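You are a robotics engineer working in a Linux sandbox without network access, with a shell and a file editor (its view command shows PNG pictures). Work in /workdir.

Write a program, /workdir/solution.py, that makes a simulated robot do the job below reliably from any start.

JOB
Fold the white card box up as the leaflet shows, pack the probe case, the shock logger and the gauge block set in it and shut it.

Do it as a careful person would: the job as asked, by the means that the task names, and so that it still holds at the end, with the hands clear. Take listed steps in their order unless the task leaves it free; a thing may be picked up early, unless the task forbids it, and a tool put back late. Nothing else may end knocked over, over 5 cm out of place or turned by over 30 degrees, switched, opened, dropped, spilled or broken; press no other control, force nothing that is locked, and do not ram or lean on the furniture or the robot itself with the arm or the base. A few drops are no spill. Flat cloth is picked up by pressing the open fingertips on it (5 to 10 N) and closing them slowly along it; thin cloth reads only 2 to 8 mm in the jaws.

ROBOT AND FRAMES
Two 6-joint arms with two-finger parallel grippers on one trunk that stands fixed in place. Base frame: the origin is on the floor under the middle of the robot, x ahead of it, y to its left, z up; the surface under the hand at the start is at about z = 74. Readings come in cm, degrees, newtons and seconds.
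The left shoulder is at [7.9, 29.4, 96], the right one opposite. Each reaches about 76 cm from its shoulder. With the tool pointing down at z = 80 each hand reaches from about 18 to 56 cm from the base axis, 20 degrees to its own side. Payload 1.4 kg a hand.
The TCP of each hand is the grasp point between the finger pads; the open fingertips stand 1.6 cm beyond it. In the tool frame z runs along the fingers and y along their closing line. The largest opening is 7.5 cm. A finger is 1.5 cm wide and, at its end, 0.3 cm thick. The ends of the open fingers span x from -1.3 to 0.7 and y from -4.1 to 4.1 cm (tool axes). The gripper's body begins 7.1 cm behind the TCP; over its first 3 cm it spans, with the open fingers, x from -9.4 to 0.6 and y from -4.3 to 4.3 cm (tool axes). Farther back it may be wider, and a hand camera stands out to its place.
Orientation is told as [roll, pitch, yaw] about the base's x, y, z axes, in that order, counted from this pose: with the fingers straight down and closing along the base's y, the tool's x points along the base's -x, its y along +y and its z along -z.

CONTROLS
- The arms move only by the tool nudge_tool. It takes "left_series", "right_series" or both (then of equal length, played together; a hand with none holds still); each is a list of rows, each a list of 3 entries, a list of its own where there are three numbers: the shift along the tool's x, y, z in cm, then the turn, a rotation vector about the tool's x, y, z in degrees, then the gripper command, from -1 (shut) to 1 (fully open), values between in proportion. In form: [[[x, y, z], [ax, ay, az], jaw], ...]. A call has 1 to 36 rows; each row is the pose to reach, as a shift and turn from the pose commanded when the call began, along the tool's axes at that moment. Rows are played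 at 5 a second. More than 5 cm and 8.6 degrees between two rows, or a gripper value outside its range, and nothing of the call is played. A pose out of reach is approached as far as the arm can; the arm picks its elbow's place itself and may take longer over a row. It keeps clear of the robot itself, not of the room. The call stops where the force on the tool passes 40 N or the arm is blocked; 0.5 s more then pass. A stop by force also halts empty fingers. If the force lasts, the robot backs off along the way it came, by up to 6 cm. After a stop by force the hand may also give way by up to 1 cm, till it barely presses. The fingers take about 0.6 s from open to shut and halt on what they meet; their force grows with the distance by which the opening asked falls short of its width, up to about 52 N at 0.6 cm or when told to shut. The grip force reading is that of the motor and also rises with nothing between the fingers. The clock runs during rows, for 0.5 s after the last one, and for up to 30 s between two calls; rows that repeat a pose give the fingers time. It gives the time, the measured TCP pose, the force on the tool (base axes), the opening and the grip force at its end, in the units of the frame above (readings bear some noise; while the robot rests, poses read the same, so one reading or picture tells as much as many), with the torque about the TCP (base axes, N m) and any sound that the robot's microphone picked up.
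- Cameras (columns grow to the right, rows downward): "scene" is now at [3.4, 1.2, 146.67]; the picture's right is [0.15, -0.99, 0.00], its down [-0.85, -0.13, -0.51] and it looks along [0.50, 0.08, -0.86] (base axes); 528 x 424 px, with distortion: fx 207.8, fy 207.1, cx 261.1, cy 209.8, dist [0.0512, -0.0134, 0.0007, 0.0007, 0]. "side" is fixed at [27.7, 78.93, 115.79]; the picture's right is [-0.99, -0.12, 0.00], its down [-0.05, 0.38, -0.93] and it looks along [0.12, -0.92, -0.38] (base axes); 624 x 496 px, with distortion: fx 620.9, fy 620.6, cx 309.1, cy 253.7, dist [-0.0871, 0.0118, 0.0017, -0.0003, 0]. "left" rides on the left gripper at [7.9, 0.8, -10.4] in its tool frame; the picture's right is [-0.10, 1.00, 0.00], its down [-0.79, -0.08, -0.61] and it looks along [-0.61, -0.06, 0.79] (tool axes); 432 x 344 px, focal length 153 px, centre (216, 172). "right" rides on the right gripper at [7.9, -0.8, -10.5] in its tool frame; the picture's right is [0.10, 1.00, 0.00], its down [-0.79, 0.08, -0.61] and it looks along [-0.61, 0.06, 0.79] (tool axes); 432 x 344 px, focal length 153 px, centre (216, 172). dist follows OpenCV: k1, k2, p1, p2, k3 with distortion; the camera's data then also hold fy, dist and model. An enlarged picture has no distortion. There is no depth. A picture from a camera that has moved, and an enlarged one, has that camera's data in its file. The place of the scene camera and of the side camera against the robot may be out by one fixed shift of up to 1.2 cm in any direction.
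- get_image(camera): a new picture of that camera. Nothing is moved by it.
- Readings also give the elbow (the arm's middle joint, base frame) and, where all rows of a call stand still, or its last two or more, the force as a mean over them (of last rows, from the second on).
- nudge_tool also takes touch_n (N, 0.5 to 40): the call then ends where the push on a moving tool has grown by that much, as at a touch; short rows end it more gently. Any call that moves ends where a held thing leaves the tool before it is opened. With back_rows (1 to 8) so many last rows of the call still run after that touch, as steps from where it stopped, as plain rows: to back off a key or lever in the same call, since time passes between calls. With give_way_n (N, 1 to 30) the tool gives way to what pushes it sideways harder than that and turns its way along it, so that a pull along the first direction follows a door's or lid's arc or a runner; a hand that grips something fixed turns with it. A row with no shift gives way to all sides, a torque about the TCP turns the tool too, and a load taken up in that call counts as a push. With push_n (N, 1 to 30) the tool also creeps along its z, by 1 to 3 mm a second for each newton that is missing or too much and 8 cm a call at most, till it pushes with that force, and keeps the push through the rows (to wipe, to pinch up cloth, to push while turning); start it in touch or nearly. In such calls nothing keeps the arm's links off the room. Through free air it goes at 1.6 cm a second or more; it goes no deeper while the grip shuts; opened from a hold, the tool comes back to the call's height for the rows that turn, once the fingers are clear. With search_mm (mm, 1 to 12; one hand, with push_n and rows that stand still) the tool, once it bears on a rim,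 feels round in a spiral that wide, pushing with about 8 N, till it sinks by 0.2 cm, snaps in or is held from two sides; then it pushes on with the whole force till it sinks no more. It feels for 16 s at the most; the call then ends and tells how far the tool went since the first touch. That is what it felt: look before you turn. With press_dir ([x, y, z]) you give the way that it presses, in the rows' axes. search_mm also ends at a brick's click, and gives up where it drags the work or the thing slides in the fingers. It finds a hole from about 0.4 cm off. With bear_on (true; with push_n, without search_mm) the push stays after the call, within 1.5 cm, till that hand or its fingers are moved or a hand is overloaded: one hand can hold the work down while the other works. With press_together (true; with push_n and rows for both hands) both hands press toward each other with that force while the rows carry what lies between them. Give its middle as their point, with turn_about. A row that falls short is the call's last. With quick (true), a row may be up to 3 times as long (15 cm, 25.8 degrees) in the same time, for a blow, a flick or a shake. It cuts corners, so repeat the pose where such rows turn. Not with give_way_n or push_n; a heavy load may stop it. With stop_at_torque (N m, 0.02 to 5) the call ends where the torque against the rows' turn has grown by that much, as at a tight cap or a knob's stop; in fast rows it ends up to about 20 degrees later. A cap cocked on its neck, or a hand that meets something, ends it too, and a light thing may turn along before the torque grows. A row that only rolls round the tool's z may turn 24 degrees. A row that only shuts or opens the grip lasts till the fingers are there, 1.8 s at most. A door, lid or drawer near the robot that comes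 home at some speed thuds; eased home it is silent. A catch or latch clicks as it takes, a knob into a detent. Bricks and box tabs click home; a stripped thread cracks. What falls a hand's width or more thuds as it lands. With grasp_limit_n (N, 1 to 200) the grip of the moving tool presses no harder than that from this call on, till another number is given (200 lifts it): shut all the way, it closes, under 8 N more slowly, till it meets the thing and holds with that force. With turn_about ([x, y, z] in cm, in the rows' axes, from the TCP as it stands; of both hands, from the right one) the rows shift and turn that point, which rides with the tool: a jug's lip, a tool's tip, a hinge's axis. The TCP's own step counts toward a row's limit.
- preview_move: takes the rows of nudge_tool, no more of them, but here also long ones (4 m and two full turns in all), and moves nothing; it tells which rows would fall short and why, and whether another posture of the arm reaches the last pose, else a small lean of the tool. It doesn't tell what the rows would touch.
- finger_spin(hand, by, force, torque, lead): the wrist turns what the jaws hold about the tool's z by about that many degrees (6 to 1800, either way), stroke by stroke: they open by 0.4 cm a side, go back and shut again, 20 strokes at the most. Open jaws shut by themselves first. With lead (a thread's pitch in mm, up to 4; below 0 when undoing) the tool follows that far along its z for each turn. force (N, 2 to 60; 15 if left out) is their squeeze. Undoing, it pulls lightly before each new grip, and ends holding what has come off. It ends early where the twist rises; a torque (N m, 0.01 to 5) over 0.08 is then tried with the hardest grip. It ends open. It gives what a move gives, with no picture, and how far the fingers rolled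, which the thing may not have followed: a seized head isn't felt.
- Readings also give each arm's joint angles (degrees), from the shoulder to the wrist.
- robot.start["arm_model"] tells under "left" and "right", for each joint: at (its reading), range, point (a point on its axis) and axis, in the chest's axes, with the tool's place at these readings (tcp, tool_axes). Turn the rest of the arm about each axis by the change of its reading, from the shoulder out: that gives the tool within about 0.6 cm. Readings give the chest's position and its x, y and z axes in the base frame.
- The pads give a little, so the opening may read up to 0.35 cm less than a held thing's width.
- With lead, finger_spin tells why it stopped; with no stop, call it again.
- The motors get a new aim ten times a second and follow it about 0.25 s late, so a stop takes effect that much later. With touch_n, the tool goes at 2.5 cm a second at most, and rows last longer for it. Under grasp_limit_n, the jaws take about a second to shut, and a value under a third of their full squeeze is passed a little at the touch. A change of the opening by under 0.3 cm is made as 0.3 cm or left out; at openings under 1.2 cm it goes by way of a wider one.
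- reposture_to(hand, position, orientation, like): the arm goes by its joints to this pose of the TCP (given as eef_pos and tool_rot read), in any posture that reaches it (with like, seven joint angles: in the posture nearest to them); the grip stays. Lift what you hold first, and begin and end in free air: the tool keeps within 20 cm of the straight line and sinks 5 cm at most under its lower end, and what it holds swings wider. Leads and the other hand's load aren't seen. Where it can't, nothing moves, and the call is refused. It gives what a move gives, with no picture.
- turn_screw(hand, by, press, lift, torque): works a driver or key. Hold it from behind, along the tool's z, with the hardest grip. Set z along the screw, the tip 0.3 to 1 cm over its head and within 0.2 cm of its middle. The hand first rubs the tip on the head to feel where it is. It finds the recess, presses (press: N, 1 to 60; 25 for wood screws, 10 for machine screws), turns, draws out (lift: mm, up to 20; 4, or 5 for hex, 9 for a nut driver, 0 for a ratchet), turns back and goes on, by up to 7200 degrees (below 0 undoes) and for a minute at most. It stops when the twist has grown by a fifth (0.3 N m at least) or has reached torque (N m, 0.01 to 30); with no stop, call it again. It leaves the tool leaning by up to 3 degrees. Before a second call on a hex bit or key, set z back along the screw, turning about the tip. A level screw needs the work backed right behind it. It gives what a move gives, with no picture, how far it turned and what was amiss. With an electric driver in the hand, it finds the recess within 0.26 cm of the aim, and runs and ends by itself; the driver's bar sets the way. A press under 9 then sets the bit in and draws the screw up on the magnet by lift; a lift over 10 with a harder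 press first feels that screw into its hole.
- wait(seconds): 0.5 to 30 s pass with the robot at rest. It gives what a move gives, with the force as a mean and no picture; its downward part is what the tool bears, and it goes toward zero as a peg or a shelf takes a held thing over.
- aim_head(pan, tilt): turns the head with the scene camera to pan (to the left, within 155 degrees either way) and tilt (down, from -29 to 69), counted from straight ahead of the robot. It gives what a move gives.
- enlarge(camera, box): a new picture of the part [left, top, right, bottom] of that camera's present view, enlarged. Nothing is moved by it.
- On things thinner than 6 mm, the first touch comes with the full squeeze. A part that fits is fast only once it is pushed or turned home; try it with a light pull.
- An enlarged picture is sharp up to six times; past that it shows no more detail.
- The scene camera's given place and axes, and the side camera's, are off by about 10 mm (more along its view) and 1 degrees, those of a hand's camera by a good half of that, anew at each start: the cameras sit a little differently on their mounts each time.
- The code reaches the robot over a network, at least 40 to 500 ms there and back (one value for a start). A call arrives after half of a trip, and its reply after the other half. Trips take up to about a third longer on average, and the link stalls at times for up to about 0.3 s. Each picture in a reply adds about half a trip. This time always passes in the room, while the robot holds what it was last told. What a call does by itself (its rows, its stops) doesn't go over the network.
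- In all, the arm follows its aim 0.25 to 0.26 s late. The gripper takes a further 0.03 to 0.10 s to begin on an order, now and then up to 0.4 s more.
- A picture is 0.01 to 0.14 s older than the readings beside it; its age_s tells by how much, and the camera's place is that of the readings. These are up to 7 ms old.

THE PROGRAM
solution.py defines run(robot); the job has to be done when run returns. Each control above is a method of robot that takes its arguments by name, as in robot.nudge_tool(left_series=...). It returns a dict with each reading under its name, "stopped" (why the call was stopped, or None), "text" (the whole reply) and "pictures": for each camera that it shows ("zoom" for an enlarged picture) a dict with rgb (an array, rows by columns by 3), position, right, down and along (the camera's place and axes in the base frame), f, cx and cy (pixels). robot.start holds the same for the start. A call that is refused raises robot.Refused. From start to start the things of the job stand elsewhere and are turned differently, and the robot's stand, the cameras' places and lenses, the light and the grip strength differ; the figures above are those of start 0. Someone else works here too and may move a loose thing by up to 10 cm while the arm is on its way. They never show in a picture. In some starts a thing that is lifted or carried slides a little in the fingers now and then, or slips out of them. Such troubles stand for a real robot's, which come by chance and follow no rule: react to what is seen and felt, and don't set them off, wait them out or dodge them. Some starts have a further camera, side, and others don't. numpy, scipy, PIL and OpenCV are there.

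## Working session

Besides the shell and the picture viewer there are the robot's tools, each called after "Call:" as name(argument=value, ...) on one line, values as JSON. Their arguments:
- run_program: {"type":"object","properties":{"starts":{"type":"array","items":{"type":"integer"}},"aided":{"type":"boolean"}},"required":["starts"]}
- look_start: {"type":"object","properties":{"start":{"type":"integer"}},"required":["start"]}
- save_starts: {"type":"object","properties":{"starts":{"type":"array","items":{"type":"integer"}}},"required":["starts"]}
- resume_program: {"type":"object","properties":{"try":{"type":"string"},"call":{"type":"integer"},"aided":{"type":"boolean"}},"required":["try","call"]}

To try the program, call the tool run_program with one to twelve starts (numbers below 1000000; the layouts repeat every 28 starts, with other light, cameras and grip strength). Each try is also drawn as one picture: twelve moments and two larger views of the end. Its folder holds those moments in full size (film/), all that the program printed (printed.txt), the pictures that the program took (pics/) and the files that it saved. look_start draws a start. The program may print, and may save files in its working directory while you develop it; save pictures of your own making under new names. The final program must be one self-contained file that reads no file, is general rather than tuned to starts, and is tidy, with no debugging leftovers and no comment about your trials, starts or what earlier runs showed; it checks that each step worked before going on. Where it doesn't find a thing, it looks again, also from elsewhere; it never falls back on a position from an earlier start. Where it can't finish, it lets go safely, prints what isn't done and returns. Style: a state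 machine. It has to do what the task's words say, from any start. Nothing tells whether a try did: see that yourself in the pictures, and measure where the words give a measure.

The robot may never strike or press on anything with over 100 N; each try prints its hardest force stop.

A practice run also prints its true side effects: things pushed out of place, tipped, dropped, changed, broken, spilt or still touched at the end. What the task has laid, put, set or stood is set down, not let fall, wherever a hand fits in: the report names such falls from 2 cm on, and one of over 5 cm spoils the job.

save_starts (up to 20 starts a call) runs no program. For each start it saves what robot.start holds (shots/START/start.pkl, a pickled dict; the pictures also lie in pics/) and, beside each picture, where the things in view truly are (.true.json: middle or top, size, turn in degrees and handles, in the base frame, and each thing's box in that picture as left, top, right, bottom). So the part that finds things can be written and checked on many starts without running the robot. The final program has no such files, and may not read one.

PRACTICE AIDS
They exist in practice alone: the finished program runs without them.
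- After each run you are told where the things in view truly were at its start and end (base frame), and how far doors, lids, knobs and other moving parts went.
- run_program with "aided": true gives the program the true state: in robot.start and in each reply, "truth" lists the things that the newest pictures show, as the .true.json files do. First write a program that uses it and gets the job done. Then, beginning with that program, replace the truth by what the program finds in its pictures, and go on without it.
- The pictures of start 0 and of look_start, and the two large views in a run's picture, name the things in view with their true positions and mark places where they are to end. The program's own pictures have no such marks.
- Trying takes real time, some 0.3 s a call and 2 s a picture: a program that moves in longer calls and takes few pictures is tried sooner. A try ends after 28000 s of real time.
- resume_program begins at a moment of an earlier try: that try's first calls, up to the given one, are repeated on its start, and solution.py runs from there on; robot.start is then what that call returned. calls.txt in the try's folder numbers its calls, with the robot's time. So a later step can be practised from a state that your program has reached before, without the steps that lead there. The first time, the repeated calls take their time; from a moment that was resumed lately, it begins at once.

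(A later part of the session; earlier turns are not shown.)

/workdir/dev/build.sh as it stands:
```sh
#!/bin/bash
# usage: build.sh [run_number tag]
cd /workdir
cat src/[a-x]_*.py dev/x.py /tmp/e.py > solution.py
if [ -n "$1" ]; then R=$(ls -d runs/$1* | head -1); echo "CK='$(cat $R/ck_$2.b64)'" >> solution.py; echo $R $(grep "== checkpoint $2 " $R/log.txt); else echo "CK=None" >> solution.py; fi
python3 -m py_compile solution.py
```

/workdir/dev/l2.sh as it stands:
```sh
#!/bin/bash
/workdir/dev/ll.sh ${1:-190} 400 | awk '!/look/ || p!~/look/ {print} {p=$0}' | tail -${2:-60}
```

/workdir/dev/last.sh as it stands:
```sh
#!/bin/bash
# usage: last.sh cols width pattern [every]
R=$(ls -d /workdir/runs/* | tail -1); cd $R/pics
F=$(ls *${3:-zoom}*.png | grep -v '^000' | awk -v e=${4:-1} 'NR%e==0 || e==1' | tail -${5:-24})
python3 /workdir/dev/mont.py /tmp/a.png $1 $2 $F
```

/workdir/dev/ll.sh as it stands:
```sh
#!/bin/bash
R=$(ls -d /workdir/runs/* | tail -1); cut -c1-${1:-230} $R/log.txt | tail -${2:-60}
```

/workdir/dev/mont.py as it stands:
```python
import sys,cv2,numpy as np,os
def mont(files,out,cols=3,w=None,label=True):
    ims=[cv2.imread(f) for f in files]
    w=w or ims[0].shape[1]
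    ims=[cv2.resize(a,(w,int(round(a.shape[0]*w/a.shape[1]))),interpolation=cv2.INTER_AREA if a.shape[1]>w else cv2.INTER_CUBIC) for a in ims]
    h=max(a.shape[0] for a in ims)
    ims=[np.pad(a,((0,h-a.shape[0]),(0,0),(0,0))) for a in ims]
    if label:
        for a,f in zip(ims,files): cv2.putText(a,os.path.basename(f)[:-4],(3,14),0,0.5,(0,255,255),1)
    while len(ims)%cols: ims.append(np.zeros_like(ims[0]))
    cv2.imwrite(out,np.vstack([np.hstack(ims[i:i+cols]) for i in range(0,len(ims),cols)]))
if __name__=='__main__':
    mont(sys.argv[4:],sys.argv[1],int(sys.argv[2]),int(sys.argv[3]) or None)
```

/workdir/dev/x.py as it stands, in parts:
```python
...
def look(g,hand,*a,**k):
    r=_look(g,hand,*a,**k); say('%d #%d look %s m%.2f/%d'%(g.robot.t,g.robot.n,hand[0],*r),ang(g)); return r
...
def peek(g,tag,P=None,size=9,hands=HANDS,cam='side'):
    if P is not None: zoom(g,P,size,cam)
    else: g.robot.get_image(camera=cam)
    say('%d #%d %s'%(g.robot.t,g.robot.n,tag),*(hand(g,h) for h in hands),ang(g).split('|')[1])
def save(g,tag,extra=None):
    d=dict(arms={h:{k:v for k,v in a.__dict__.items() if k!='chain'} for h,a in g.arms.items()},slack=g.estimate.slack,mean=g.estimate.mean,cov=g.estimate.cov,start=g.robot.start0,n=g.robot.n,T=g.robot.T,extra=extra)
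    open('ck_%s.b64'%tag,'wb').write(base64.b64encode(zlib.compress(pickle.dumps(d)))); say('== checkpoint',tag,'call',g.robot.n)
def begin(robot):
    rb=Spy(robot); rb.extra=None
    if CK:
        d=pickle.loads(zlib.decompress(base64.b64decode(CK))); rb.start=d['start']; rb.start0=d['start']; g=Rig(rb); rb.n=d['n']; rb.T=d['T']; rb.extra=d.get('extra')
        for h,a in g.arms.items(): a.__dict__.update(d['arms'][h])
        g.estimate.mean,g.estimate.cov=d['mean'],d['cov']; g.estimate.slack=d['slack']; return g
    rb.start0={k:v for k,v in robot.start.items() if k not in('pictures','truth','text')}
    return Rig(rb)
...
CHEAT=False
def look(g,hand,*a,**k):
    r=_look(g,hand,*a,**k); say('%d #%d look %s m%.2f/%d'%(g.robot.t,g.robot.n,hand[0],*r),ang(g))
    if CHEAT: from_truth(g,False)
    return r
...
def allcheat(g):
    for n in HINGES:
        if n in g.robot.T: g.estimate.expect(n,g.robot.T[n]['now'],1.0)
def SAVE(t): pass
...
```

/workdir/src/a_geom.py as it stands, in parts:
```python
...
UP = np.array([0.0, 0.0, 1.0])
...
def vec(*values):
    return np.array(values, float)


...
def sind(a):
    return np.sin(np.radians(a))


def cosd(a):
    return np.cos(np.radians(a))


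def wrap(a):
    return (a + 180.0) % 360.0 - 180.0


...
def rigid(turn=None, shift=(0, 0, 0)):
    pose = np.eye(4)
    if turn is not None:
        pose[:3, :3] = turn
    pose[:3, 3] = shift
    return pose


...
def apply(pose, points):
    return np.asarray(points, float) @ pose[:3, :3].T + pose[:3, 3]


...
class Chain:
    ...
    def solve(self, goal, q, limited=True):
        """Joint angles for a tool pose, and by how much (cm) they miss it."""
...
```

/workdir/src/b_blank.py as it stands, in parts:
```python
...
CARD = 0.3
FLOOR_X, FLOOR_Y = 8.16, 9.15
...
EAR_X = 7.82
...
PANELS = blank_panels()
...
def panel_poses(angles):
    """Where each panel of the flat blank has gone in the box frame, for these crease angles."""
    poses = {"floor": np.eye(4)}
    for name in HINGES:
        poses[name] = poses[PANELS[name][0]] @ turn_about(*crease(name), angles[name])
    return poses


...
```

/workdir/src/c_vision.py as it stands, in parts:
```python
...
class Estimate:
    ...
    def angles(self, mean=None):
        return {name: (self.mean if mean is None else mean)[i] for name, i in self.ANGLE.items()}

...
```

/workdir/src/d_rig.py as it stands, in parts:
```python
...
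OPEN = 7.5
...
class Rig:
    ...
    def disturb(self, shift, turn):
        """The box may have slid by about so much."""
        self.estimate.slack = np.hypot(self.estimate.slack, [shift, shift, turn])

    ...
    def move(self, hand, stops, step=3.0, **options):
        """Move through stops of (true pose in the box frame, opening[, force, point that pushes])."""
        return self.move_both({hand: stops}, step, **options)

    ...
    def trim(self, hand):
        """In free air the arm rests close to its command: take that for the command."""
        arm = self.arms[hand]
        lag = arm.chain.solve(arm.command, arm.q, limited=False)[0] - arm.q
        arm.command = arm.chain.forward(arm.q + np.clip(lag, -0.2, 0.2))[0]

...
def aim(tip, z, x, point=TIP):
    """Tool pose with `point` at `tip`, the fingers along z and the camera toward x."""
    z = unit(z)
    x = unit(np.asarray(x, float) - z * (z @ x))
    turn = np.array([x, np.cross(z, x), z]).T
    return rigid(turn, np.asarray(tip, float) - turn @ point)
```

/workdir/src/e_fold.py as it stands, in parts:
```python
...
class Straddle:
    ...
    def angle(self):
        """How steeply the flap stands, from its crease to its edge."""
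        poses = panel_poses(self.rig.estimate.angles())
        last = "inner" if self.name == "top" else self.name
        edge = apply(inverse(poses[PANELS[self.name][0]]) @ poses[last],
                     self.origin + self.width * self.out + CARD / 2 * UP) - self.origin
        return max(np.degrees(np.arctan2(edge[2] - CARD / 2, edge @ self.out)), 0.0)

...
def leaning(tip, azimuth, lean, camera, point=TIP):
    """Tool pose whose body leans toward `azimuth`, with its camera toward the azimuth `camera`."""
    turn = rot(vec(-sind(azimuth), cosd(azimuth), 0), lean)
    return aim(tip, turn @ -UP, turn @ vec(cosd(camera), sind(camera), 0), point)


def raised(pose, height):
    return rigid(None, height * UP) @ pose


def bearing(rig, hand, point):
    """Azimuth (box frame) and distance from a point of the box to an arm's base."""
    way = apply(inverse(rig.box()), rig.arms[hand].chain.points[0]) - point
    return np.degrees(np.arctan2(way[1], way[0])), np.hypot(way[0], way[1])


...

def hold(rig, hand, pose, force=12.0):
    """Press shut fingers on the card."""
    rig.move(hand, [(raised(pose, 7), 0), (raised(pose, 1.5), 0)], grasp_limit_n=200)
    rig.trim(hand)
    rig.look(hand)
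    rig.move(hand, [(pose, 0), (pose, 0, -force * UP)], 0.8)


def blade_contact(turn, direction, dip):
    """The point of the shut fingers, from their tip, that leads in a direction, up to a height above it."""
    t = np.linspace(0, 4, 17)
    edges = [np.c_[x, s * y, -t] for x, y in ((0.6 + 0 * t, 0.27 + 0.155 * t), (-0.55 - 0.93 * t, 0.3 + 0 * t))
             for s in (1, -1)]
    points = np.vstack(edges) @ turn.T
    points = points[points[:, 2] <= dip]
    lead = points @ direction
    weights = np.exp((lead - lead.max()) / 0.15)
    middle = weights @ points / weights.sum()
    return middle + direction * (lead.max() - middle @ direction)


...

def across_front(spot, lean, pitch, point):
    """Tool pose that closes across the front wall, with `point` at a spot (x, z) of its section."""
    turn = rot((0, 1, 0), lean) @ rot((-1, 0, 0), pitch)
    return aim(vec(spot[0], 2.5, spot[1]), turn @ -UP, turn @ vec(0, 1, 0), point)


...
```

```bash
cd /workdir; dev/l2.sh 200 48 | sed -E 's/ be[+-]=-?[0-9]+\??(\(-?[0-9]+\))?//g'; dev/last.sh 5 280 zoom 1 15
```

```text
303 #171 look r m0.84/156 box 40.8 -14.5 y89 t0 (+0.4 +0.6 +1)| s+=86 fe+=-7 s-=87 fe-=-11
313 #176 front ear+ l tips [5.5 6.2 2. ] [5.5 6.2 2. ] w0.0 g38 F[0 0 1]  s+=84 fe+=138(-7) s-=87 fe-=-11
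316 #178 look l m0.43/116 box 40.8 -14.5 y89 t0 (+0.4 +0.6 +1)| s+=84 fe+=73(3) s-=87 fe-=-11
325 #182 front ear- l tips [ 8.6 -8.7  3.4] [ 8.6 -8.7  3.4] w0.0 g38 F[6 0 2]  s+=84 fe+=73 s-=92(87) fe-=65(-11)
328 #184 look l m0.76/124 box 40.3 -15.0 y90 t0 (+0.5 +0.2 +0)| s+=84 fe+=73 s-=87 fe-=32
== checkpoint ears call 186
337 #188 look r m0.72/123 box 40.3 -15.0 y90 t0 (+0.5 +0.4 +0)| s+=84 fe+=73 s-=87 fe-=32
350 #193 held r tips [17.4  1.2  2.3] [13.6  1.2  0.3] w4.3 g11 F[ 4 -1 12]  T=10(1) I=26(1) s+=84 fe+=73 s-=87 fe-=32
354 #196 look r m0.72/119 box 40.2 -15.1 y90 t0 (+0.6 +0.3 +0)| T=0(9) I=7(2) s+=84 fe+=73 s-=87 fe-=32
369 #201 held r tips [16.9  1.4  2.9] [13.6  1.4  0.2] w4.3 g10 F[ 4 -4 11]  T=8(0) I=40(7) s+=84 fe+=73 s-=87 fe-=32
374 #204 look r m0.67/105 box 40.4 -16.0 y89 t0 (+0.5 +0.1 +1)| T=2(13) I=18(8) s+=84 fe+=72 s-=87 fe-=32
388 #209 held r tips [16.6  1.5  2.7] [13.4  1.5  0.1] w4.1 g10 F[ 3 -3 11]  T=7(2) I=56(18) s+=84 fe+=72 s-=87 fe-=32
393 #212 look r m0.72/119 box 40.4 -17.0 y89 t0 (+0.4 +0.1 +1)| T=2(15) I=27(16) s+=84 fe+=72 s-=87 fe-=32
== checkpoint hold call 231
437 #233 look l m0.61/89 box 39.8 -12.9 y90 t0 (-0.1 -0.1 +1)| I=27 s+=84 fe+=72 s-=87 fe-=32
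441 #235 under l tips [15.3  2.6  2.6] [15.3  2.6  2.6] w0.0 g38 F[ 3  0 -1]  F=4(0) T=8(2) I=43(27) s+=84 fe+=72 s-=87 fe-=32
443 #237 F25 h53 l tips [14.8  2.9  4.4] [14.8  2.9  4.4] w0.0 g38 F[ 3  1 -4]  F=14(0) T=10(2) I=42(27) s+=84 fe+=72 s-=72(87) fe-=34
445 #239 F45 h58 l tips [13.3  2.9  5.1] [13.3  2.9  5.1] w0.0 g38 F[ 7  1 -2]  F=18(0) T=16(2) I=59(27) s+=84 fe+=72 s-=67(87) fe-=36(32)
447 #241 F65 h62 l tips [9.8 2.6 6.9] [9.8 2.6 6.9] w0.0 g38 F[4 1 2]  F=47(0) T=16(2) I=68(27) s+=79(84) fe+=77(72) s-=67(87) fe-=68(32)
450 #243 F85 h66 l tips [6.  2.6 7.3] [6.  2.6 7.3] w0.0 g38 F[4 2 3]  F=83(0) T=13(2) I=60(27) s+=77(84) fe+=88(72) s-=68(87) fe-=94(32)
452 #245 F94 h78 l tips [5.  2.6 6.8] [5.  2.6 6.8] w0.0 g38 F[8 4 9]  F=91(0) T=14(2) I=59(27) s+=77(84) fe+=94(72) s-=70(87) fe-=109(32)
453 #247 F94 h92 l tips [4.8 2.5 6.6] [4.8 2.5 6.6] w0.0 g38 F[ 9  6 13]  F=92(0) T=16(2) I=60(27) s+=78(84) fe+=95(72) s-=71(87) fe-=110(32)
457 #249 look l m0.62/54 box 39.7 -13.0 y90 t0 (+0.1 +0.1 +0)| F=48(54) T=5 I=35(27) s+=78(84) fe+=77(72) s-=72(87) fe-=72(32)
== checkpoint lifted call 249
459 #251 look l m0.62/32 box 39.7 -13.0 y90 t0 (-0.1 +0.1 +1)| F=48 T=5 I=35 s+=78 fe+=77 s-=72 fe-=72
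464 #254 F80 h52 l tips [10.7  2.5  4.7] [8.4 2.5 6.9] w3.3 g0 F[1 1 0]  F=83(48) T=6 I=35 s+=77 fe+=88(77) s-=71 fe-=87(72)
466 #256 F92 h59 l tips [9.8 2.5 3.7] [6.7 2.5 6.7] w4.4 g0 F[3 1 3]  F=92(48) T=9(5) I=44(35) s+=77 fe+=100(77) s-=73 fe-=98(72)
469 #258 F92 h76 l tips [9.5 2.6 3.2] [6.4 2.5 6.3] w4.4 g1 F[4 1 8]  F=93(48) T=13(5) I=53(35) s+=77 fe+=104(77) s-=74 fe-=102(72)
471 #260 F85 h87 l tips [9.2 2.6 3.6] [6.4 2.5 6.1] w3.8 g2 F[2 0 6]  F=93(48) T=14(5) I=58(35) s+=77 fe+=104(77) s-=75(72) fe-=102(72)
473 #262 F82 h100 l tips [9.3 2.6 3.4] [6.5 2.6 5.9] w3.8 g3 F[ 3  0 10]  F=93(48) T=14(5) I=60(35) s+=77 fe+=104(77) s-=76(72) fe-=103(72)
476 #264 F74 h110 l tips [9.1 2.6 3.6] [6.6 2.5 5.8] w3.3 g4 F[ 0  0 11]  F=93(48) T=15(5) I=63(35) s+=77 fe+=104(77) s-=76(72) fe-=104(72)
477 #266 F74 h125 l tips [8.7 2.7 3.9] [6.5 2.7 5.7] w2.9 g4 F[ 2 -1 14]  F=93(48) T=16(5) I=65(35) s+=77 fe+=104(77) s-=77(72) fe-=104(72)
479 #268 F82 h137 l tips [8.3 2.7 4.4] [6.4 2.6 5.7] w2.4 g3 F[ 7  3 20]  F=93(48) T=18(5) I=64(35) s+=78 fe+=105(77) s-=78(72) fe-=105(72)
482 #270 F86 h152 l tips [8.1 2.6 4.9] [6.3 2.6 5.7] w2.0 g3 F[ 8  3 22]  F=93(48) T=19(5) I=66(35) s+=78 fe+=105(77) s-=78(72) fe-=105(72)
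484 #272 F88 h166 l tips [8.  2.5 5.3] [6.3 2.5 5.8] w1.8 g10 F[ 5  4 20]  F=93(48) T=18(5) I=70(35) s+=79 fe+=105(77) s-=79(72) fe-=105(72)
486 #274 F90 h180 l tips [7.9 2.3 5.8] [6.7 2.3 5.8] w1.2 g8 F[ 5  4 19]  F=93(48) T=18(5) I=70(35) s+=79 fe+=106(77) s-=79(72) fe-=106(72)
== checkpoint rolled call 274
488 #276 shut l tips [7.4 2.3 5.9] [7.4 2.3 5.9] w0.0 g40 F[ 4  4 20]  F=93(48) T=19(5) I=60(35) s+=79 fe+=106(77) s-=79(72) fe-=106(72)
== checkpoint shut call 276
492 #278 free l tips [12.2  2.4  9.4] [4.7 2.3 9.5] w7.5 g0 F[-4 -3  0]  F=52(48) T=9(5) I=39(35) s+=80 fe+=80 s-=79(72) fe-=79(72)
== checkpoint front call 278
```

View /tmp/a.png

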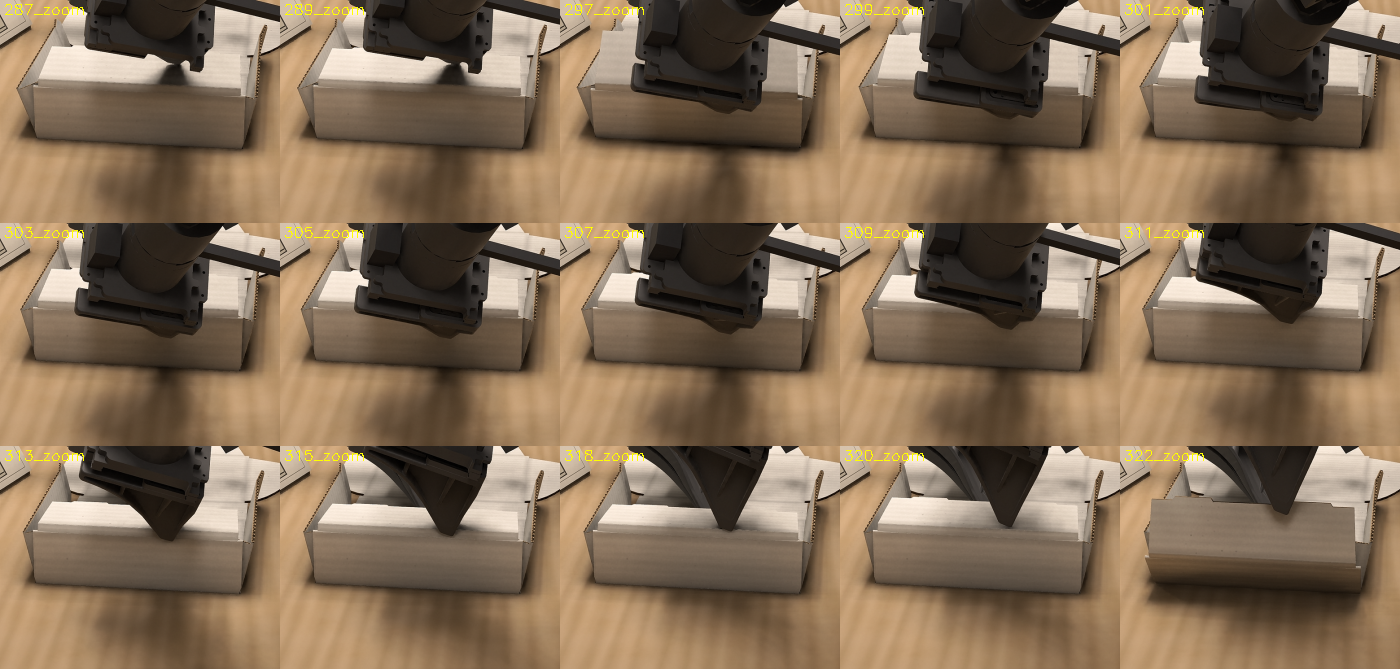

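```bash
cd /workdir
python3 - <<'E'
s=open('src/e_fold.py').read()
i=s.index("def blade_contact"); j=s.index("def across_front")
s=s[:i]+'''def heading(azimuth):
    return vec(cosd(azimuth), sind(azimuth), 0)


def lean_for(rig, hand, point, way, least):
    """The smallest lean (a level vector, as a slope) that is `least` along `way` and within the arm's reach."""
    azimuth, distance = bearing(rig, hand, point)
    home, needed = heading(azimuth), np.interp(distance, (34, 42, 50, 54, 62, 68), (-0.55, -0.25, 0.05, 0.25, 0.62, 0.9))
    if least * way @ home >= needed:
        return least * way
    if needed * way @ home >= least:
        return needed * home
    return np.r_[np.linalg.solve([way[:2], home[:2]], [least, needed]), 0]


def fold_ear(rig, hand, name, final=155.0, dwell=2):
    """Sweep an ear of a standing side inward, well past square, with the flat of the shut fingers."""
    end, side = np.sign(PANELS[name][1][0]), 1 if name.endswith("+") else -1
    home = bearing(rig, hand, vec(end * EAR_X, side * FLOOR_Y, 0))[0]

    def pose(angle, clearance=0.0):
        ear = panel_poses({**rig.estimate.angles(), name: angle})[name]
        spot = apply(ear, vec(end * (EAR_X + 4.5), side * (FLOOR_Y + 1.5), -0.3 - clearance))
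        outer = vec(end * sind(angle), side * cosd(angle), 0)
        along = np.degrees(np.arctan2(sind(angle), -end * side * cosd(angle)))
        camera = heading(home + np.clip(wrap(along - home), -105, 105))
        lean = lean_for(rig, hand, spot, outer, 0.27 + max(camera @ outer, 0))
        return aim(spot, -UP - lean, camera)

    first = rig.angle(name)
    rig.move(hand, [(raised(pose(first, 1.2), 6), 0), (raised(pose(first, 1.2), 4), 0)], grasp_limit_n=200)
    rig.trim(hand)
    rig.look(hand)
    sweep = [(pose(angle), 0) for angle in np.arange(final, first, -12)[::-1]]
    rig.move(hand, [(pose(first, 1.2), 0)] + sweep[:4], 1.2)
    DBG(None, name)
    rig.move(hand, sweep[4:] + [(pose(final, -0.4), 0)] * dwell, 1.2)
    DBG(None, name)
    rig.move(hand, [(pose(angle), 0) for angle in (135, 115, 95, 80)] + [(raised(pose(75), 7), 0)], 1.5)
    rig.disturb(0.3, 1)
    rig.look(hand, {name: (-3, 110)})


'''+s[j:]
open('src/e_fold.py','w').write(s)
E
cat > /tmp/e.py <<'E'
def run(robot):
    global DBG,CHEAT,SAVE
    g=begin(robot); rb=g.robot; CHEAT=True; allcheat(g); SAVE=lambda t,x=None: save(g,t,x)
    DBG=lambda s,t: peek(g,t,vec(8,0,3),14,['left'])
    p=leaning(vec(16,0,CARD),20,25,20)
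    g.move('left',[(p,0),(raised(p,12),0)])
    hold(g,'right',leaning(vec(-6,0,CARD),180,30,120))
    save(g,'held')
    fold_ear(g,'left','front ear+',155,2)
    fold_ear(g,'left','front ear-',155,60)
    peek(g,'end',vec(8,0,3),14,['left'])
    save(g,'ears')
E
dev/build.sh 058 sides
```

```text
runs/058_start0 == checkpoint sides call 168
```

Call:
resume_program(try="058_start0", call=168, aided=true)

```text
start 0: the program crashed; ended at 328 s after 14 calls; force stops 0; side effects: cal box is still touched; picture: runs/060_start0/film.png
truly, at the start (base frame, cm): white card box middle [39.1, -13.5, 74.1], turned 180.0 degrees; probe case middle [40.9, 23.1, 75.4], turned -91.0 degrees; white card box inside top [39.1, -13.7, 74.3], turned 180.0 degrees; shock logger middle [33.2, 22.9, 75.4], turned -84.0 degrees; gauge block set middle [48.6, 23.4, 75.3], turned -86.0 degrees; white card box right front ear middle [27.6, -2.6, 74.1], turned to -0.0 degrees (shut 90.0, open 0.0); white card box right side middle [27.5, -13.4, 74.1], turned to 0.0 degrees (shut 90.0, open 0.0); white card box front wall middle [39.2, -2.9, 74.1], turned to -0.0 degrees (shut 90.0, open 0.0); white card box wall top middle [39.2, -0.1, 74.1], turned to -0.0 degrees (shut 90.0, open 0.0); goods tray middle [40.9, 23.1, 74.5], turned -88.0 degrees; white card box inner wall middle [39.2, 2.7, 74.1], turned to 0.0 degrees (shut 90.0, open 0.0); white card box right back ear middle [27.4, -24.0, 74.1], turned to 0.0 degrees (shut 90.0, open 0.0); white card box back wall middle [39.0, -24.1, 74.1], turned to -0.0 degrees (shut 90.0, open 0.0); white card box left front ear middle [50.8, -2.8, 74.1], turned to -0.0 degrees (shut 90.0, open 0.0); white card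 box left side middle [50.7, -13.6, 74.1], turned to 0.0 degrees (shut 90.0, open 0.0); white card box right lid wing middle [28.3, -34.4, 74.1], turned to 0.0 degrees (shut 90.0, open 0.0)
truly, at the end (base frame, cm): white card box middle [40.8, -14.5, 74.1], turned 179.0 degrees; probe case middle [40.9, 23.1, 75.4], turned -91.0 degrees; white card box inside top [40.8, -14.7, 74.3], turned 179.0 degrees; shock logger middle [33.2, 22.9, 75.4], turned -84.0 degrees; gauge block set middle [48.6, 23.4, 75.3], turned -86.0 degrees; white card box back wall middle [40.7, -25.1, 74.1], turned to 0.1 degrees (shut 90.0, open 0.0); white card box right front ear middle [31.2, -3.7, 76.6], turned to -7.4 degrees (shut 90.0, open 0.0); white card box right back ear middle [31.0, -24.9, 76.6], turned to -7.6 degrees (shut 90.0, open 0.0); white card box left back ear middle [50.6, -25.1, 76.6], turned to -11.3 degrees (shut 90.0, open 0.0); white card box front wall middle [40.9, -3.9, 74.2], turned to 0.0 degrees (shut 90.0, open 0.0); white card box wall top middle [41.0, -1.1, 74.2], turned to -0.2 degrees (shut 90.0, open 0.0); white card box left side middle [50.1, -14.6, 76.6], turned to 86.8 degrees (shut 90.0, open 0.0); white card box right side middle [31.5, -14.4, 76.6], turned to 85.7 degrees (shut 90.0, open 0.0); white card box inner wall middle [41.0, 1.7, 74.2], turned to 0.2 degrees (shut 90.0, open 0.0); white card box lid middle [40.6, -35.2, 74.1], turned to -0.1 degrees (shut 90.0, open 0.0); white card box left front ear middle [50.8, -3.9, 76.6], turned to -11.3 degrees (shut 90.0, open 0.0)
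truly, parts that move: white card box right front ear turns from 90 (shut) to 0 (open) degrees: -0 at the start, -7.4 to -0 on the way, -7.4 at the end; white card box right side turns from 90 (shut) to 0 (open) degrees: 0 at the start, 0 to 85.7 on the way, 85.7 at the end; white card box front wall turns from 90 (shut) to 0 (open) degrees: -0 at the start, -0 to -0 on the way, 0 at the end; white card box wall top turns from 90 (shut) to 0 (open) degrees: -0 at the start, -0.2 to -0 on the way, -0.2 at the end; white card box inner wall turns from 90 (shut) to 0 (open) degrees: 0 at the start, 0 to 0.2 on the way, 0.2 at the end; white card box right back ear turns from 90 (shut) to 0 (open) degrees: 0 at the start, -7.6 to 0 on the way, -7.6 at the end; white card box back wall turns from 90 (shut) to 0 (open) degrees: -0 at the start, -0.2 to 0.1 on the way, 0.1 at the end; white card box left front ear turns from 90 (shut) to 0 (open) degrees: -0 at the start, -11.3 to -0 on the way, -11.3 at the end
Traceback (most recent call last):
  File "solution.py", line 1171, in run
    fold_ear(g,'left','front ear-',155,60)
    ~~~~~~~~^^^^^^^^^^^^^^^^^^^^^^^^^^^^^^
  File "solution.py", line 1010, in fold_ear
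    rig.move(hand, [(raised(pose(first, 1.2), 6), 0), (raised(pose(first, 1.2), 4), 0)], grasp_limit_n=200)
    ~~~~~~~~^^^^^^^^^^^^^^^^^^^^^^^^^^^^^^^^^^^^^^^^^^^^^^^^^^^^^^^^^^^^^^^^^^^^^^^^^^^^^^^^^^^^^^^^^^^^^^^
  File "solution.py", line 759, in move
    return self.move_both({hand: stops}, step, **options)
           ~~~~~~~~~~~~~~^^^^^^^^^^^^^^^^^^^^^^^^^^^^^^^^
  File "solution.py", line 764, in move_both
    waypoints = [(self.order(hand, box @ pose, *([box[:3, :3] @ load[0], *load[1:]] if load else [])), opening)
                  ~~~~~~~~~~^^^^^^^^^^^^^^^^^^^^^^^^^^^^^^^^^^^^^^^^^^^^^^^^^^^^^^^^^^^^^^^^^^^^^^^^^
  File "solution.py", line 705, in order
    raise Trouble("the %s hand cannot reach %s" % (hand, pose[:3, 3].round()))
<run_path>.Trouble: the left hand cannot reach [54. -1. 82.]
```

```bash
cd /workdir; dev/l2.sh 200 48 | sed -E 's/ be[+-]=-?[0-9]+\??(\(-?[0-9]+\))?//g'; dev/last.sh 5 280 zoom 1 15
```

```text
303 #171 look r m0.85/157 box 40.8 -14.5 y89 t0 (+0.4 +0.6 +1)| s+=86 fe+=-7 s-=87 fe-=-11
== checkpoint held call 172
   >> left hand out of reach, approached as far as the arm can: row 13 (row 13: the arm would meet the robot's body; short by 1.2 cm and 10.0 degrees)
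309 #174 look l m0.41/82 box 40.8 -14.5 y89 t0 (+0.4 +0.6 +1)| s+=86 fe+=-7 s-=87 fe-=-11?
   >> left hand out of reach, approached as far as the arm can: row 1 (row 1: the arm would meet the robot's body; short by 1.0 cm and 4.0 degrees)
311 #177 front ear+ l tips [13.3  8.   8.8] [13.3  8.   8.8] w0.0 g38 F[1 0 1]  s+=86 fe+=-7 s-=87 fe-=-11?
321 #180 front ear+ l tips [4.5 7.  1.5] [4.5 7.  1.5] w0.0 g37 F[4 3 1]  s+=86 fe+=-7 s-=87 fe-=-11?
327 #182 look l m0.50/99 box 40.8 -14.5 y89 t0 (+0.4 +0.6 +1)| s+=86 fe+=-7(75) s-=87 fe-=-11
```

View /tmp/a.png

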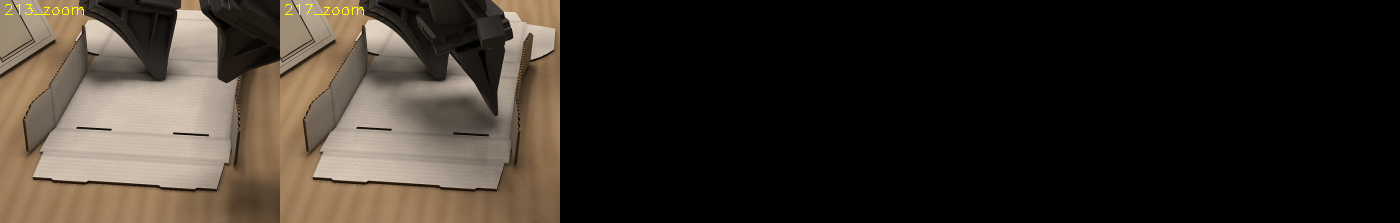

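```bash
cd /workdir; python3 - <<'E'
s=open('src/e_fold.py').read()
i=s.index("def heading"); j=s.index("def across_front")
s=s[:i]+'''def heading(azimuth):
    return vec(cosd(azimuth), sind(azimuth), 0)


def table(rows, key):
    """The rest of a table's row for this value of its first column."""
    rows = np.array(rows, float)
    return [np.interp(key, rows[:, 0], column) for column in rows.T[1:]]


def blade_contact(turn, direction, dip):
    """The point of the shut fingers, from their tip, that leads in a direction, up to a height above it."""
    t = np.linspace(0, 4, 17)
    edges = [np.c_[x, s * y, -t] for x, y in ((0.6 + 0 * t, 0.27 + 0.155 * t), (-0.55 - 0.93 * t, 0.3 + 0 * t))
             for s in (1, -1)]
    points = np.vstack(edges) @ turn.T
    points = points[points[:, 2] <= dip]
    lead = points @ direction
    weights = np.exp((lead - lead.max()) / 0.15)
    middle = weights @ points / weights.sum()
    return middle + direction * (lead.max() - middle @ direction)


# For the near and the far ear: its angle, the camera's azimuth and the tool's lean (slopes in x and y).
EAR_ATTITUDES = {1: ((0, 0, 0.55, 0.27), (70, 10, 0.95, 0.15), (110, 20, 0.85, 0.0), (155, 25, 0.45, -0.15)),
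                 -1: ((0, 0, 0.85, -0.03), (70, -10, 0.95, 0.0), (110, -20, 0.9, 0.15), (155, -25, 0.55, 0.35))}


def fold_ear(rig, hand, name, final=155.0, dwell=2):
    """Sweep an ear of a standing side inward, well past square, with the tip of the shut fingers."""
    end, side = np.sign(PANELS[name][1][0]), 1 if name.endswith("+") else -1

    def pose(angle, clearance=0.0):
        ear = panel_poses({**rig.estimate.angles(), name: angle})[name]
        camera, *lean = table(EAR_ATTITUDES[side], angle)
        attitude = aim(np.zeros(3), vec(-end * lean[0], -lean[1], -1), heading(camera) * (end, 1, 1))
        spot = apply(ear, vec(end * (EAR_X + 4.5), side * (FLOOR_Y + 1.5), -clearance))
        return rigid(None, spot - blade_contact(attitude[:3, :3], ear[:3, 2], 1.2) * (1, 1, 0)) @ attitude

    first = rig.angle(name)
    rig.move(hand, [(raised(pose(first, 1.2), 6), 0), (raised(pose(first, 1.2), 4), 0)], grasp_limit_n=200)
    rig.trim(hand)
    rig.look(hand)
    sweep = [(pose(angle), 0) for angle in np.arange(final, first, -12)[::-1]]
    rig.move(hand, [(pose(first, 1.2), 0)] + sweep[:4], 1.2)
    DBG(None, name)
    rig.move(hand, sweep[4:] + [(pose(final, -0.4), 0)] * dwell, 1.2)
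    DBG(None, name)
    rig.move(hand, [(pose(angle), 0) for angle in (135, 115, 95, 80)] + [(raised(pose(75), 7), 0)], 1.5)
    rig.disturb(0.3, 1)
    rig.look(hand, {name: (-3, 110)})


'''+s[j:]
open('src/e_fold.py','w').write(s)
E
dev/build.sh 058 sides
```

```text
runs/058_start0 == checkpoint sides call 168
```

Call:
resume_program(try="058_start0", call=168, aided=true)

```text
start 0: the program ran to its end; ended at 350 s after 24 calls; force stops 0; side effects: cal box is still touched; picture: runs/061_start0/film.png
truly, at the start (base frame, cm): white card box middle [39.1, -13.5, 74.1], turned 180.0 degrees; probe case middle [40.9, 23.1, 75.4], turned -91.0 degrees; white card box inside top [39.1, -13.7, 74.3], turned 180.0 degrees; shock logger middle [33.2, 22.9, 75.4], turned -84.0 degrees; gauge block set middle [48.6, 23.4, 75.3], turned -86.0 degrees; white card box right front ear middle [27.6, -2.6, 74.1], turned to -0.0 degrees (shut 90.0, open 0.0); white card box right side middle [27.5, -13.4, 74.1], turned to 0.0 degrees (shut 90.0, open 0.0); white card box front wall middle [39.2, -2.9, 74.1], turned to -0.0 degrees (shut 90.0, open 0.0); white card box wall top middle [39.2, -0.1, 74.1], turned to -0.0 degrees (shut 90.0, open 0.0); goods tray middle [40.9, 23.1, 74.5], turned -88.0 degrees; white card box inner wall middle [39.2, 2.7, 74.1], turned to 0.0 degrees (shut 90.0, open 0.0); white card box right back ear middle [27.4, -24.0, 74.1], turned to 0.0 degrees (shut 90.0, open 0.0); white card box back wall middle [39.0, -24.1, 74.1], turned to -0.0 degrees (shut 90.0, open 0.0); white card box left front ear middle [50.8, -2.8, 74.1], turned to -0.0 degrees (shut 90.0, open 0.0); white card box left side middle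 [50.7, -13.6, 74.1], turned to 0.0 degrees (shut 90.0, open 0.0); white card box right lid wing middle [28.3, -34.4, 74.1], turned to 0.0 degrees (shut 90.0, open 0.0)
truly, at the end (base frame, cm): white card box middle [41.3, -15.5, 74.1], turned 174.0 degrees; probe case middle [40.9, 23.1, 75.4], turned -91.0 degrees; white card box inside top [41.2, -15.7, 74.3], turned 174.0 degrees; shock logger middle [33.2, 22.9, 75.4], turned -84.0 degrees; gauge block set middle [48.6, 23.4, 75.3], turned -86.0 degrees; white card box back wall middle [40.2, -26.1, 74.1], turned to 0.1 degrees (shut 90.0, open 0.0); white card box left front ear middle [48.6, -7.6, 76.8], turned to 75.2 degrees (shut 90.0, open 0.0); white card box wall top middle [42.6, -2.2, 74.2], turned to 1.2 degrees (shut 90.0, open 0.0); white card box front wall middle [42.3, -4.9, 74.1], turned to -0.0 degrees (shut 90.0, open 0.0); white card box left back ear middle [50.1, -26.9, 76.5], turned to -11.3 degrees (shut 90.0, open 0.0); white card box inner wall middle [42.8, 0.6, 74.3], turned to 0.9 degrees (shut 90.0, open 0.0); white card box right back ear middle [30.5, -25.0, 76.5], turned to -7.6 degrees (shut 90.0, open 0.0); white card box left side middle [50.6, -16.4, 76.6], turned to 85.2 degrees (shut 90.0, open 0.0); white card box right side middle [31.8, -14.6, 76.6], turned to 83.0 degrees (shut 90.0, open 0.0); white card box right front ear middle [35.5, -6.6, 76.9], turned to 80.7 degrees (shut 90.0, open 0.0); white card box lid middle [39.2, -36.1, 74.2], turned to -0.1 degrees (shut 90.0, open 0.0)
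truly, parts that move: white card box right front ear turns from 90 (shut) to 0 (open) degrees: -0 at the start, -7.4 to 151.2 on the way, 80.7 at the end; white card box right side turns from 90 (shut) to 0 (open) degrees: 0 at the start, 0 to 90.2 on the way, 83 at the end; white card box front wall turns from 90 (shut) to 0 (open) degrees: -0 at the start, -0.3 to -0 on the way, -0 at the end; white card box wall top turns from 90 (shut) to 0 (open) degrees: -0 at the start, -0.2 to 1.3 on the way, 1.2 at the end; white card box inner wall turns from 90 (shut) to 0 (open) degrees: 0 at the start, 0 to 0.9 on the way, 0.9 at the end; white card box right back ear turns from 90 (shut) to 0 (open) degrees: 0 at the start, -7.6 to 0 on the way, -7.6 at the end; white card box back wall turns from 90 (shut) to 0 (open) degrees: -0 at the start, -0.2 to 0.1 on the way, 0.1 at the end; white card box left front ear turns from 90 (shut) to 0 (open) degrees: -0 at the start, -11.3 to 126.8 on the way, 75.2 at the end
```

```bash
cd /workdir; dev/l2.sh 200 48 | sed -E 's/ be[+-]=-?[0-9]+\??(\(-?[0-9]+\))?//g'; dev/last.sh 5 280 zoom 1 15
```

```text
303 #171 look r m0.84/158 box 40.8 -14.5 y89 t0 (+0.4 +0.6 +1)| s+=86 fe+=-7 s-=87 fe-=-11
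== checkpoint held call 172
308 #174 look l m0.57/103 box 40.8 -14.5 y89 t0 (+0.3 +0.5 +1)| s+=86 fe+=-7 s-=87 fe-=-11?
311 #177 front ear+ l tips [12.8  7.7  1.3] [12.8  7.7  1.3] w0.0 g37 F[2 5 2]  s+=90(86) fe+=16(-7) s-=87 fe-=-11?
316 #179 front ear+ l tips [4.2 6.6 1.5] [4.2 6.6 1.5] w0.0 g37 F[-1 -1  0]  s+=84 fe+=151(-7) s-=87 fe-=-11
320 #181 look l m0.59/122 box 40.8 -14.5 y89 t0 (+0.4 +0.5 +1)| s+=83 fe+=81(7) s-=87 fe-=-11
327 #185 front ear- l tips [12.7 -8.   1.6] [12.7 -8.   1.6] w0.0 g38 F[-1 -4  0]  s+=83 fe+=81 s-=96(87) fe-=20(-11)
345 #189 front ear- l tips [ 6.3 -6.4  1.3] [ 6.3 -6.4  1.3] w0.0 g37 F[1 1 0]  s+=83 fe+=81 s-=85 fe-=127(-11)
348 #191 look l m0.65/126 box 41.3 -15.5 y84 t0 (+0.4 +0.5 +1)| s+=83 fe+=81 s-=85 fe-=75(2)
348 #192 end l tips [11.6 -3.8  8.2] [11.6 -3.8  8.2] w0.0 g38 F[ 0  0 -1]  s+=83 fe+=81 s-=85 fe-=75
== checkpoint ears call 192
```

View /tmp/a.png

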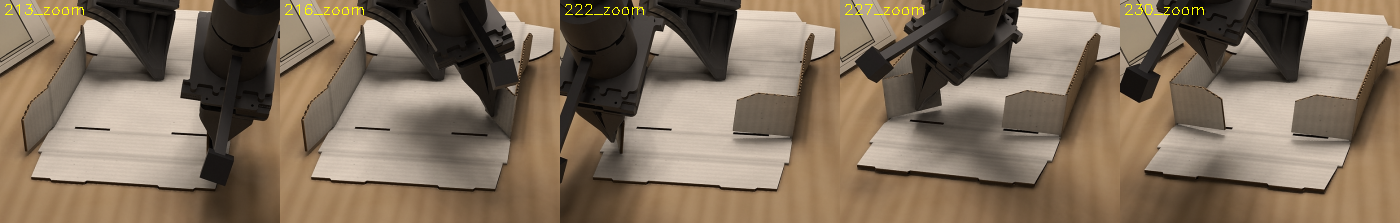

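```bash
cd /workdir
python3 - <<'E'
s=open('src/e_fold.py').read()
i=s.index("# For the near and the far ear"); j=s.index("def across_front")
s=s[:i]+'''# For the near and the far ear: its angle, the camera's azimuth and the tool's lean (slopes in x and y).
EAR_ATTITUDES = {1: ((0, -12, 0.55, 0.25), (35, -35, 0.6, 0.0), (85, 5, 0.95, 0.05), (115, 20, 0.8, 0.0), (155, 25, 0.45, -0.15)),
                 -1: ((0, 18, 0.85, 0.0), (40, 45, 0.8, 0.35), (90, 0, 0.95, 0.1), (115, -20, 0.85, 0.2), (155, -25, 0.55, 0.35))}


def fold_ear(rig, hand, name, final=150.0, dwell=10):
    """Sweep an ear of a standing side inward with the tip of the shut fingers, and let it set well past square."""
    end, side = np.sign(PANELS[name][1][0]), 1 if name.endswith("+") else -1

    def pose(angle, clearance=0.0):
        ear = panel_poses({**rig.estimate.angles(), name: angle})[name]
        camera, *lean = table(EAR_ATTITUDES[side], angle)
        attitude = aim(np.zeros(3), vec(-end * lean[0], -lean[1], -1), heading(camera) * (end, 1, 1))
        spot = apply(ear, vec(end * (EAR_X + 4.5), side * (FLOOR_Y + 1.15), -clearance))
        return rigid(None, spot - blade_contact(attitude[:3, :3], ear[:3, 2], 1.2) * (1, 1, 0)) @ attitude

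    first = rig.angle(name)
    rig.move(hand, [(raised(pose(first, 1.2), 6), 0), (raised(pose(first, 1.2), 4), 0)], grasp_limit_n=200)
    rig.trim(hand)
    rig.look(hand)
    sweep = [(pose(angle), 0) for angle in np.arange(final, first, -12)[::-1]]
    rig.move(hand, [(pose(first, 1.2), 0)] + sweep[:4], 1.2)
    DBG(None, name)
    rig.move(hand, sweep[4:] + [(pose(final, -0.4), 0)], 1.2)
    rig.robot.wait(seconds=dwell)
    DBG(None, name)
    rig.move(hand, [(pose(angle), 0) for angle in (125, 105, 90, 78)] + [(raised(pose(75), 7), 0)], 1.5)
    rig.disturb(0.3, 1)
    rig.look(hand, {name: (-3, 110)})


'''+s[j:]
i=s.index("def hold("); j=s.index("def heading")
s=s[:i]+'''def hold(rig, hand, pose, force=12.0, opening=6.0):
    """Press both fingertips on the card."""
    rig.move(hand, [(raised(pose, 7), opening), (raised(pose, 1.5), opening)], grasp_limit_n=200)
    rig.trim(hand)
    rig.look(hand)
    rig.move(hand, [(pose, opening), (pose, opening, -force * UP)], 0.8)


'''+s[j:]
open('src/e_fold.py','w').write(s)
E
cat > /tmp/e.py <<'E'
def run(robot):
    global DBG,CHEAT,SAVE
    g=begin(robot); rb=g.robot; CHEAT=True; allcheat(g); SAVE=lambda t,x=None: save(g,t,x)
    DBG=lambda s,t: peek(g,t,vec(8,0,3),14,['left'])
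    p=leaning(vec(16,0,CARD),20,25,20)
    g.move('left',[(p,0),(raised(p,12),0)])
    hold(g,'right',leaning(vec(-6,0,CARD+0.2),180,35,180))
    save(g,'held')
    fold_ear(g,'left','front ear+',150,10)
    fold_ear(g,'left','front ear-',135,30)
    peek(g,'end',vec(8,0,3),14,['left'])
    rb.wait(seconds=30)
    peek(g,'later',vec(8,0,3),14,['left'])
    save(g,'ears')
E
dev/build.sh 058 sides
```

```text
runs/058_start0 == checkpoint sides call 168
```

Call:
resume_program(try="058_start0", call=168, aided=true)

```text
start 0: the program ran to its end; ended at 413 s after 26 calls; force stops 0; side effects: cal box is still touched; picture: runs/062_start0/film.png
truly, at the start (base frame, cm): white card box middle [39.1, -13.5, 74.1], turned 180.0 degrees; probe case middle [40.9, 23.1, 75.4], turned -91.0 degrees; white card box inside top [39.1, -13.7, 74.3], turned 180.0 degrees; shock logger middle [33.2, 22.9, 75.4], turned -84.0 degrees; gauge block set middle [48.6, 23.4, 75.3], turned -86.0 degrees; white card box right front ear middle [27.6, -2.6, 74.1], turned to -0.0 degrees (shut 90.0, open 0.0); white card box right side middle [27.5, -13.4, 74.1], turned to 0.0 degrees (shut 90.0, open 0.0); white card box front wall middle [39.2, -2.9, 74.1], turned to -0.0 degrees (shut 90.0, open 0.0); white card box wall top middle [39.2, -0.1, 74.1], turned to -0.0 degrees (shut 90.0, open 0.0); goods tray middle [40.9, 23.1, 74.5], turned -88.0 degrees; white card box inner wall middle [39.2, 2.7, 74.1], turned to 0.0 degrees (shut 90.0, open 0.0); white card box right back ear middle [27.4, -24.0, 74.1], turned to 0.0 degrees (shut 90.0, open 0.0); white card box back wall middle [39.0, -24.1, 74.1], turned to -0.0 degrees (shut 90.0, open 0.0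); white card box left front ear middle [50.8, -2.8, 74.1], turned to -0.0 degrees (shut 90.0, open 0.0); white card box left side middle [50.7, -13.6, 74.1], turned to 0.0 degrees (shut 90.0, open 0.0); white card box right lid wing middle [28.3, -34.4, 74.1], turned to 0.0 degrees (shut 90.0, open 0.0)
truly, at the end (base frame, cm): white card box middle [40.9, -14.5, 74.1], turned 179.0 degrees; probe case middle [40.9, 23.1, 75.4], turned -91.0 degrees; white card box inside top [40.9, -14.6, 74.3], turned 179.0 degrees; shock logger middle [33.2, 22.9, 75.4], turned -84.0 degrees; gauge block set middle [48.6, 23.4, 75.3], turned -86.0 degrees; white card box back wall middle [40.8, -25.1, 74.1], turned to 0.1 degrees (shut 90.0, open 0.0); white card box left front ear middle [47.5, -6.0, 76.8], turned to 76.2 degrees (shut 90.0, open 0.0); white card box front wall middle [41.0, -3.8, 74.2], turned to -0.0 degrees (shut 90.0, open 0.0); white card box wall top middle [41.0, -1.1, 74.2], turned to -0.1 degrees (shut 90.0, open 0.0); white card box left back ear middle [50.7, -25.1, 76.5], turned to -11.2 degrees (shut 90.0, open 0.0); white card box right back ear middle [31.0, -24.9, 76.5], turned to -7.5 degrees (shut 90.0, open 0.0); white card box inner wall middle [41.0, 1.7, 74.2], turned to 0.2 degrees (shut 90.0, open 0.0); white card box left side middle [50.2, -14.6, 76.6], turned to 85.1 degrees (shut 90.0, open 0.0); white card box right side middle [31.5, -14.4, 76.6], turned to 83.7 degrees (shut 90.0, open 0.0); white card box right front ear middle [34.4, -6.5, 76.9], turned to 88.1 degrees (shut 90.0, open 0.0); white card box lid middle [40.7, -35.2, 74.2], turned to -0.1 degrees (shut 90.0, open 0.0)
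truly, parts that move: white card box right front ear turns from 90 (shut) to 0 (open) degrees: -0 at the start, -7.4 to 147.9 on the way, 88.1 at the end; white card box right side turns from 90 (shut) to 0 (open) degrees: 0 at the start, 0 to 86.9 on the way, 83.7 at the end; white card box front wall turns from 90 (shut) to 0 (open) degrees: -0 at the start, -0 to -0 on the way, -0 at the end; white card box wall top turns from 90 (shut) to 0 (open) degrees: -0 at the start, -0.2 to -0 on the way, -0.1 at the end; white card box inner wall turns from 90 (shut) to 0 (open) degrees: 0 at the start, 0 to 0.2 on the way, 0.2 at the end; white card box right back ear turns from 90 (shut) to 0 (open) degrees: 0 at the start, -7.6 to 0 on the way, -7.5 at the end; white card box back wall turns from 90 (shut) to 0 (open) degrees: -0 at the start, -0.2 to 0.1 on the way, 0.1 at the end; white card box left front ear turns from 90 (shut) to 0 (open) degrees: -0 at the start, -11.3 to 128.3 on the way, 76.2 at the end
```

```bash
cd /workdir; dev/l2.sh 200 48 | sed -E 's/ be[+-]=-?[0-9]+\??(\(-?[0-9]+\))?//g'; dev/last.sh 6 250 zoom 1 6
```

```text
302 #171 look r m0.86/120 box 40.8 -14.5 y89 t0 (+0.4 +0.6 +1)| s+=86 fe+=-7 s-=87 fe-=-11
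== checkpoint held call 172
307 #174 look l m0.57/105 box 40.8 -14.5 y89 t0 (+0.3 +0.6 +1)| s+=86 fe+=-7 s-=87 fe-=-11?
311 #177 front ear+ l tips [12.2  8.1  1.1] [12.2  8.1  1.1] w0.0 g37 F[1 3 1]  s+=87 fe+=17(-7) s-=87 fe-=-11?
328 #180 front ear+ l tips [4.6 6.5 1.2] [4.6 6.5 1.2] w0.0 g38 F[1 0 1]  s+=84 fe+=148(-7) s-=87 fe-=-11
332 #182 look l m0.62/110 box 40.8 -14.5 y89 t0 (+0.3 +0.4 +1)| s+=84 fe+=88(94) s-=87 fe-=-11
339 #186 front ear- l tips [12.  -8.7  0.7] [12.  -8.7  0.7] w0.0 g38 F[ 1  1 -2]  s+=84 fe+=88 s-=87 fe-=22(-11)
376 #189 front ear- l tips [ 5.8 -5.9  1. ] [ 5.8 -5.9  1. ] w0.0 g38 F[1 0 0]  s+=84 fe+=88 s-=85 fe-=128(-11)
380 #191 look l m0.60/112 box 40.9 -14.5 y89 t0 (+0.5 +0.3 +2)| s+=84 fe+=88 s-=85 fe-=76(108)
380 #192 end l tips [10.  -4.7  7.8] [10.  -4.7  7.8] w0.0 g38 F[ 0  1 -2]  s+=84 fe+=88 s-=85 fe-=76
412 #194 later l tips [10.  -4.7  7.8] [10.  -4.7  7.8] w0.0 g38 F[ 0  1 -2]  s+=84 fe+=88 s-=85 fe-=76
== checkpoint ears call 194
```

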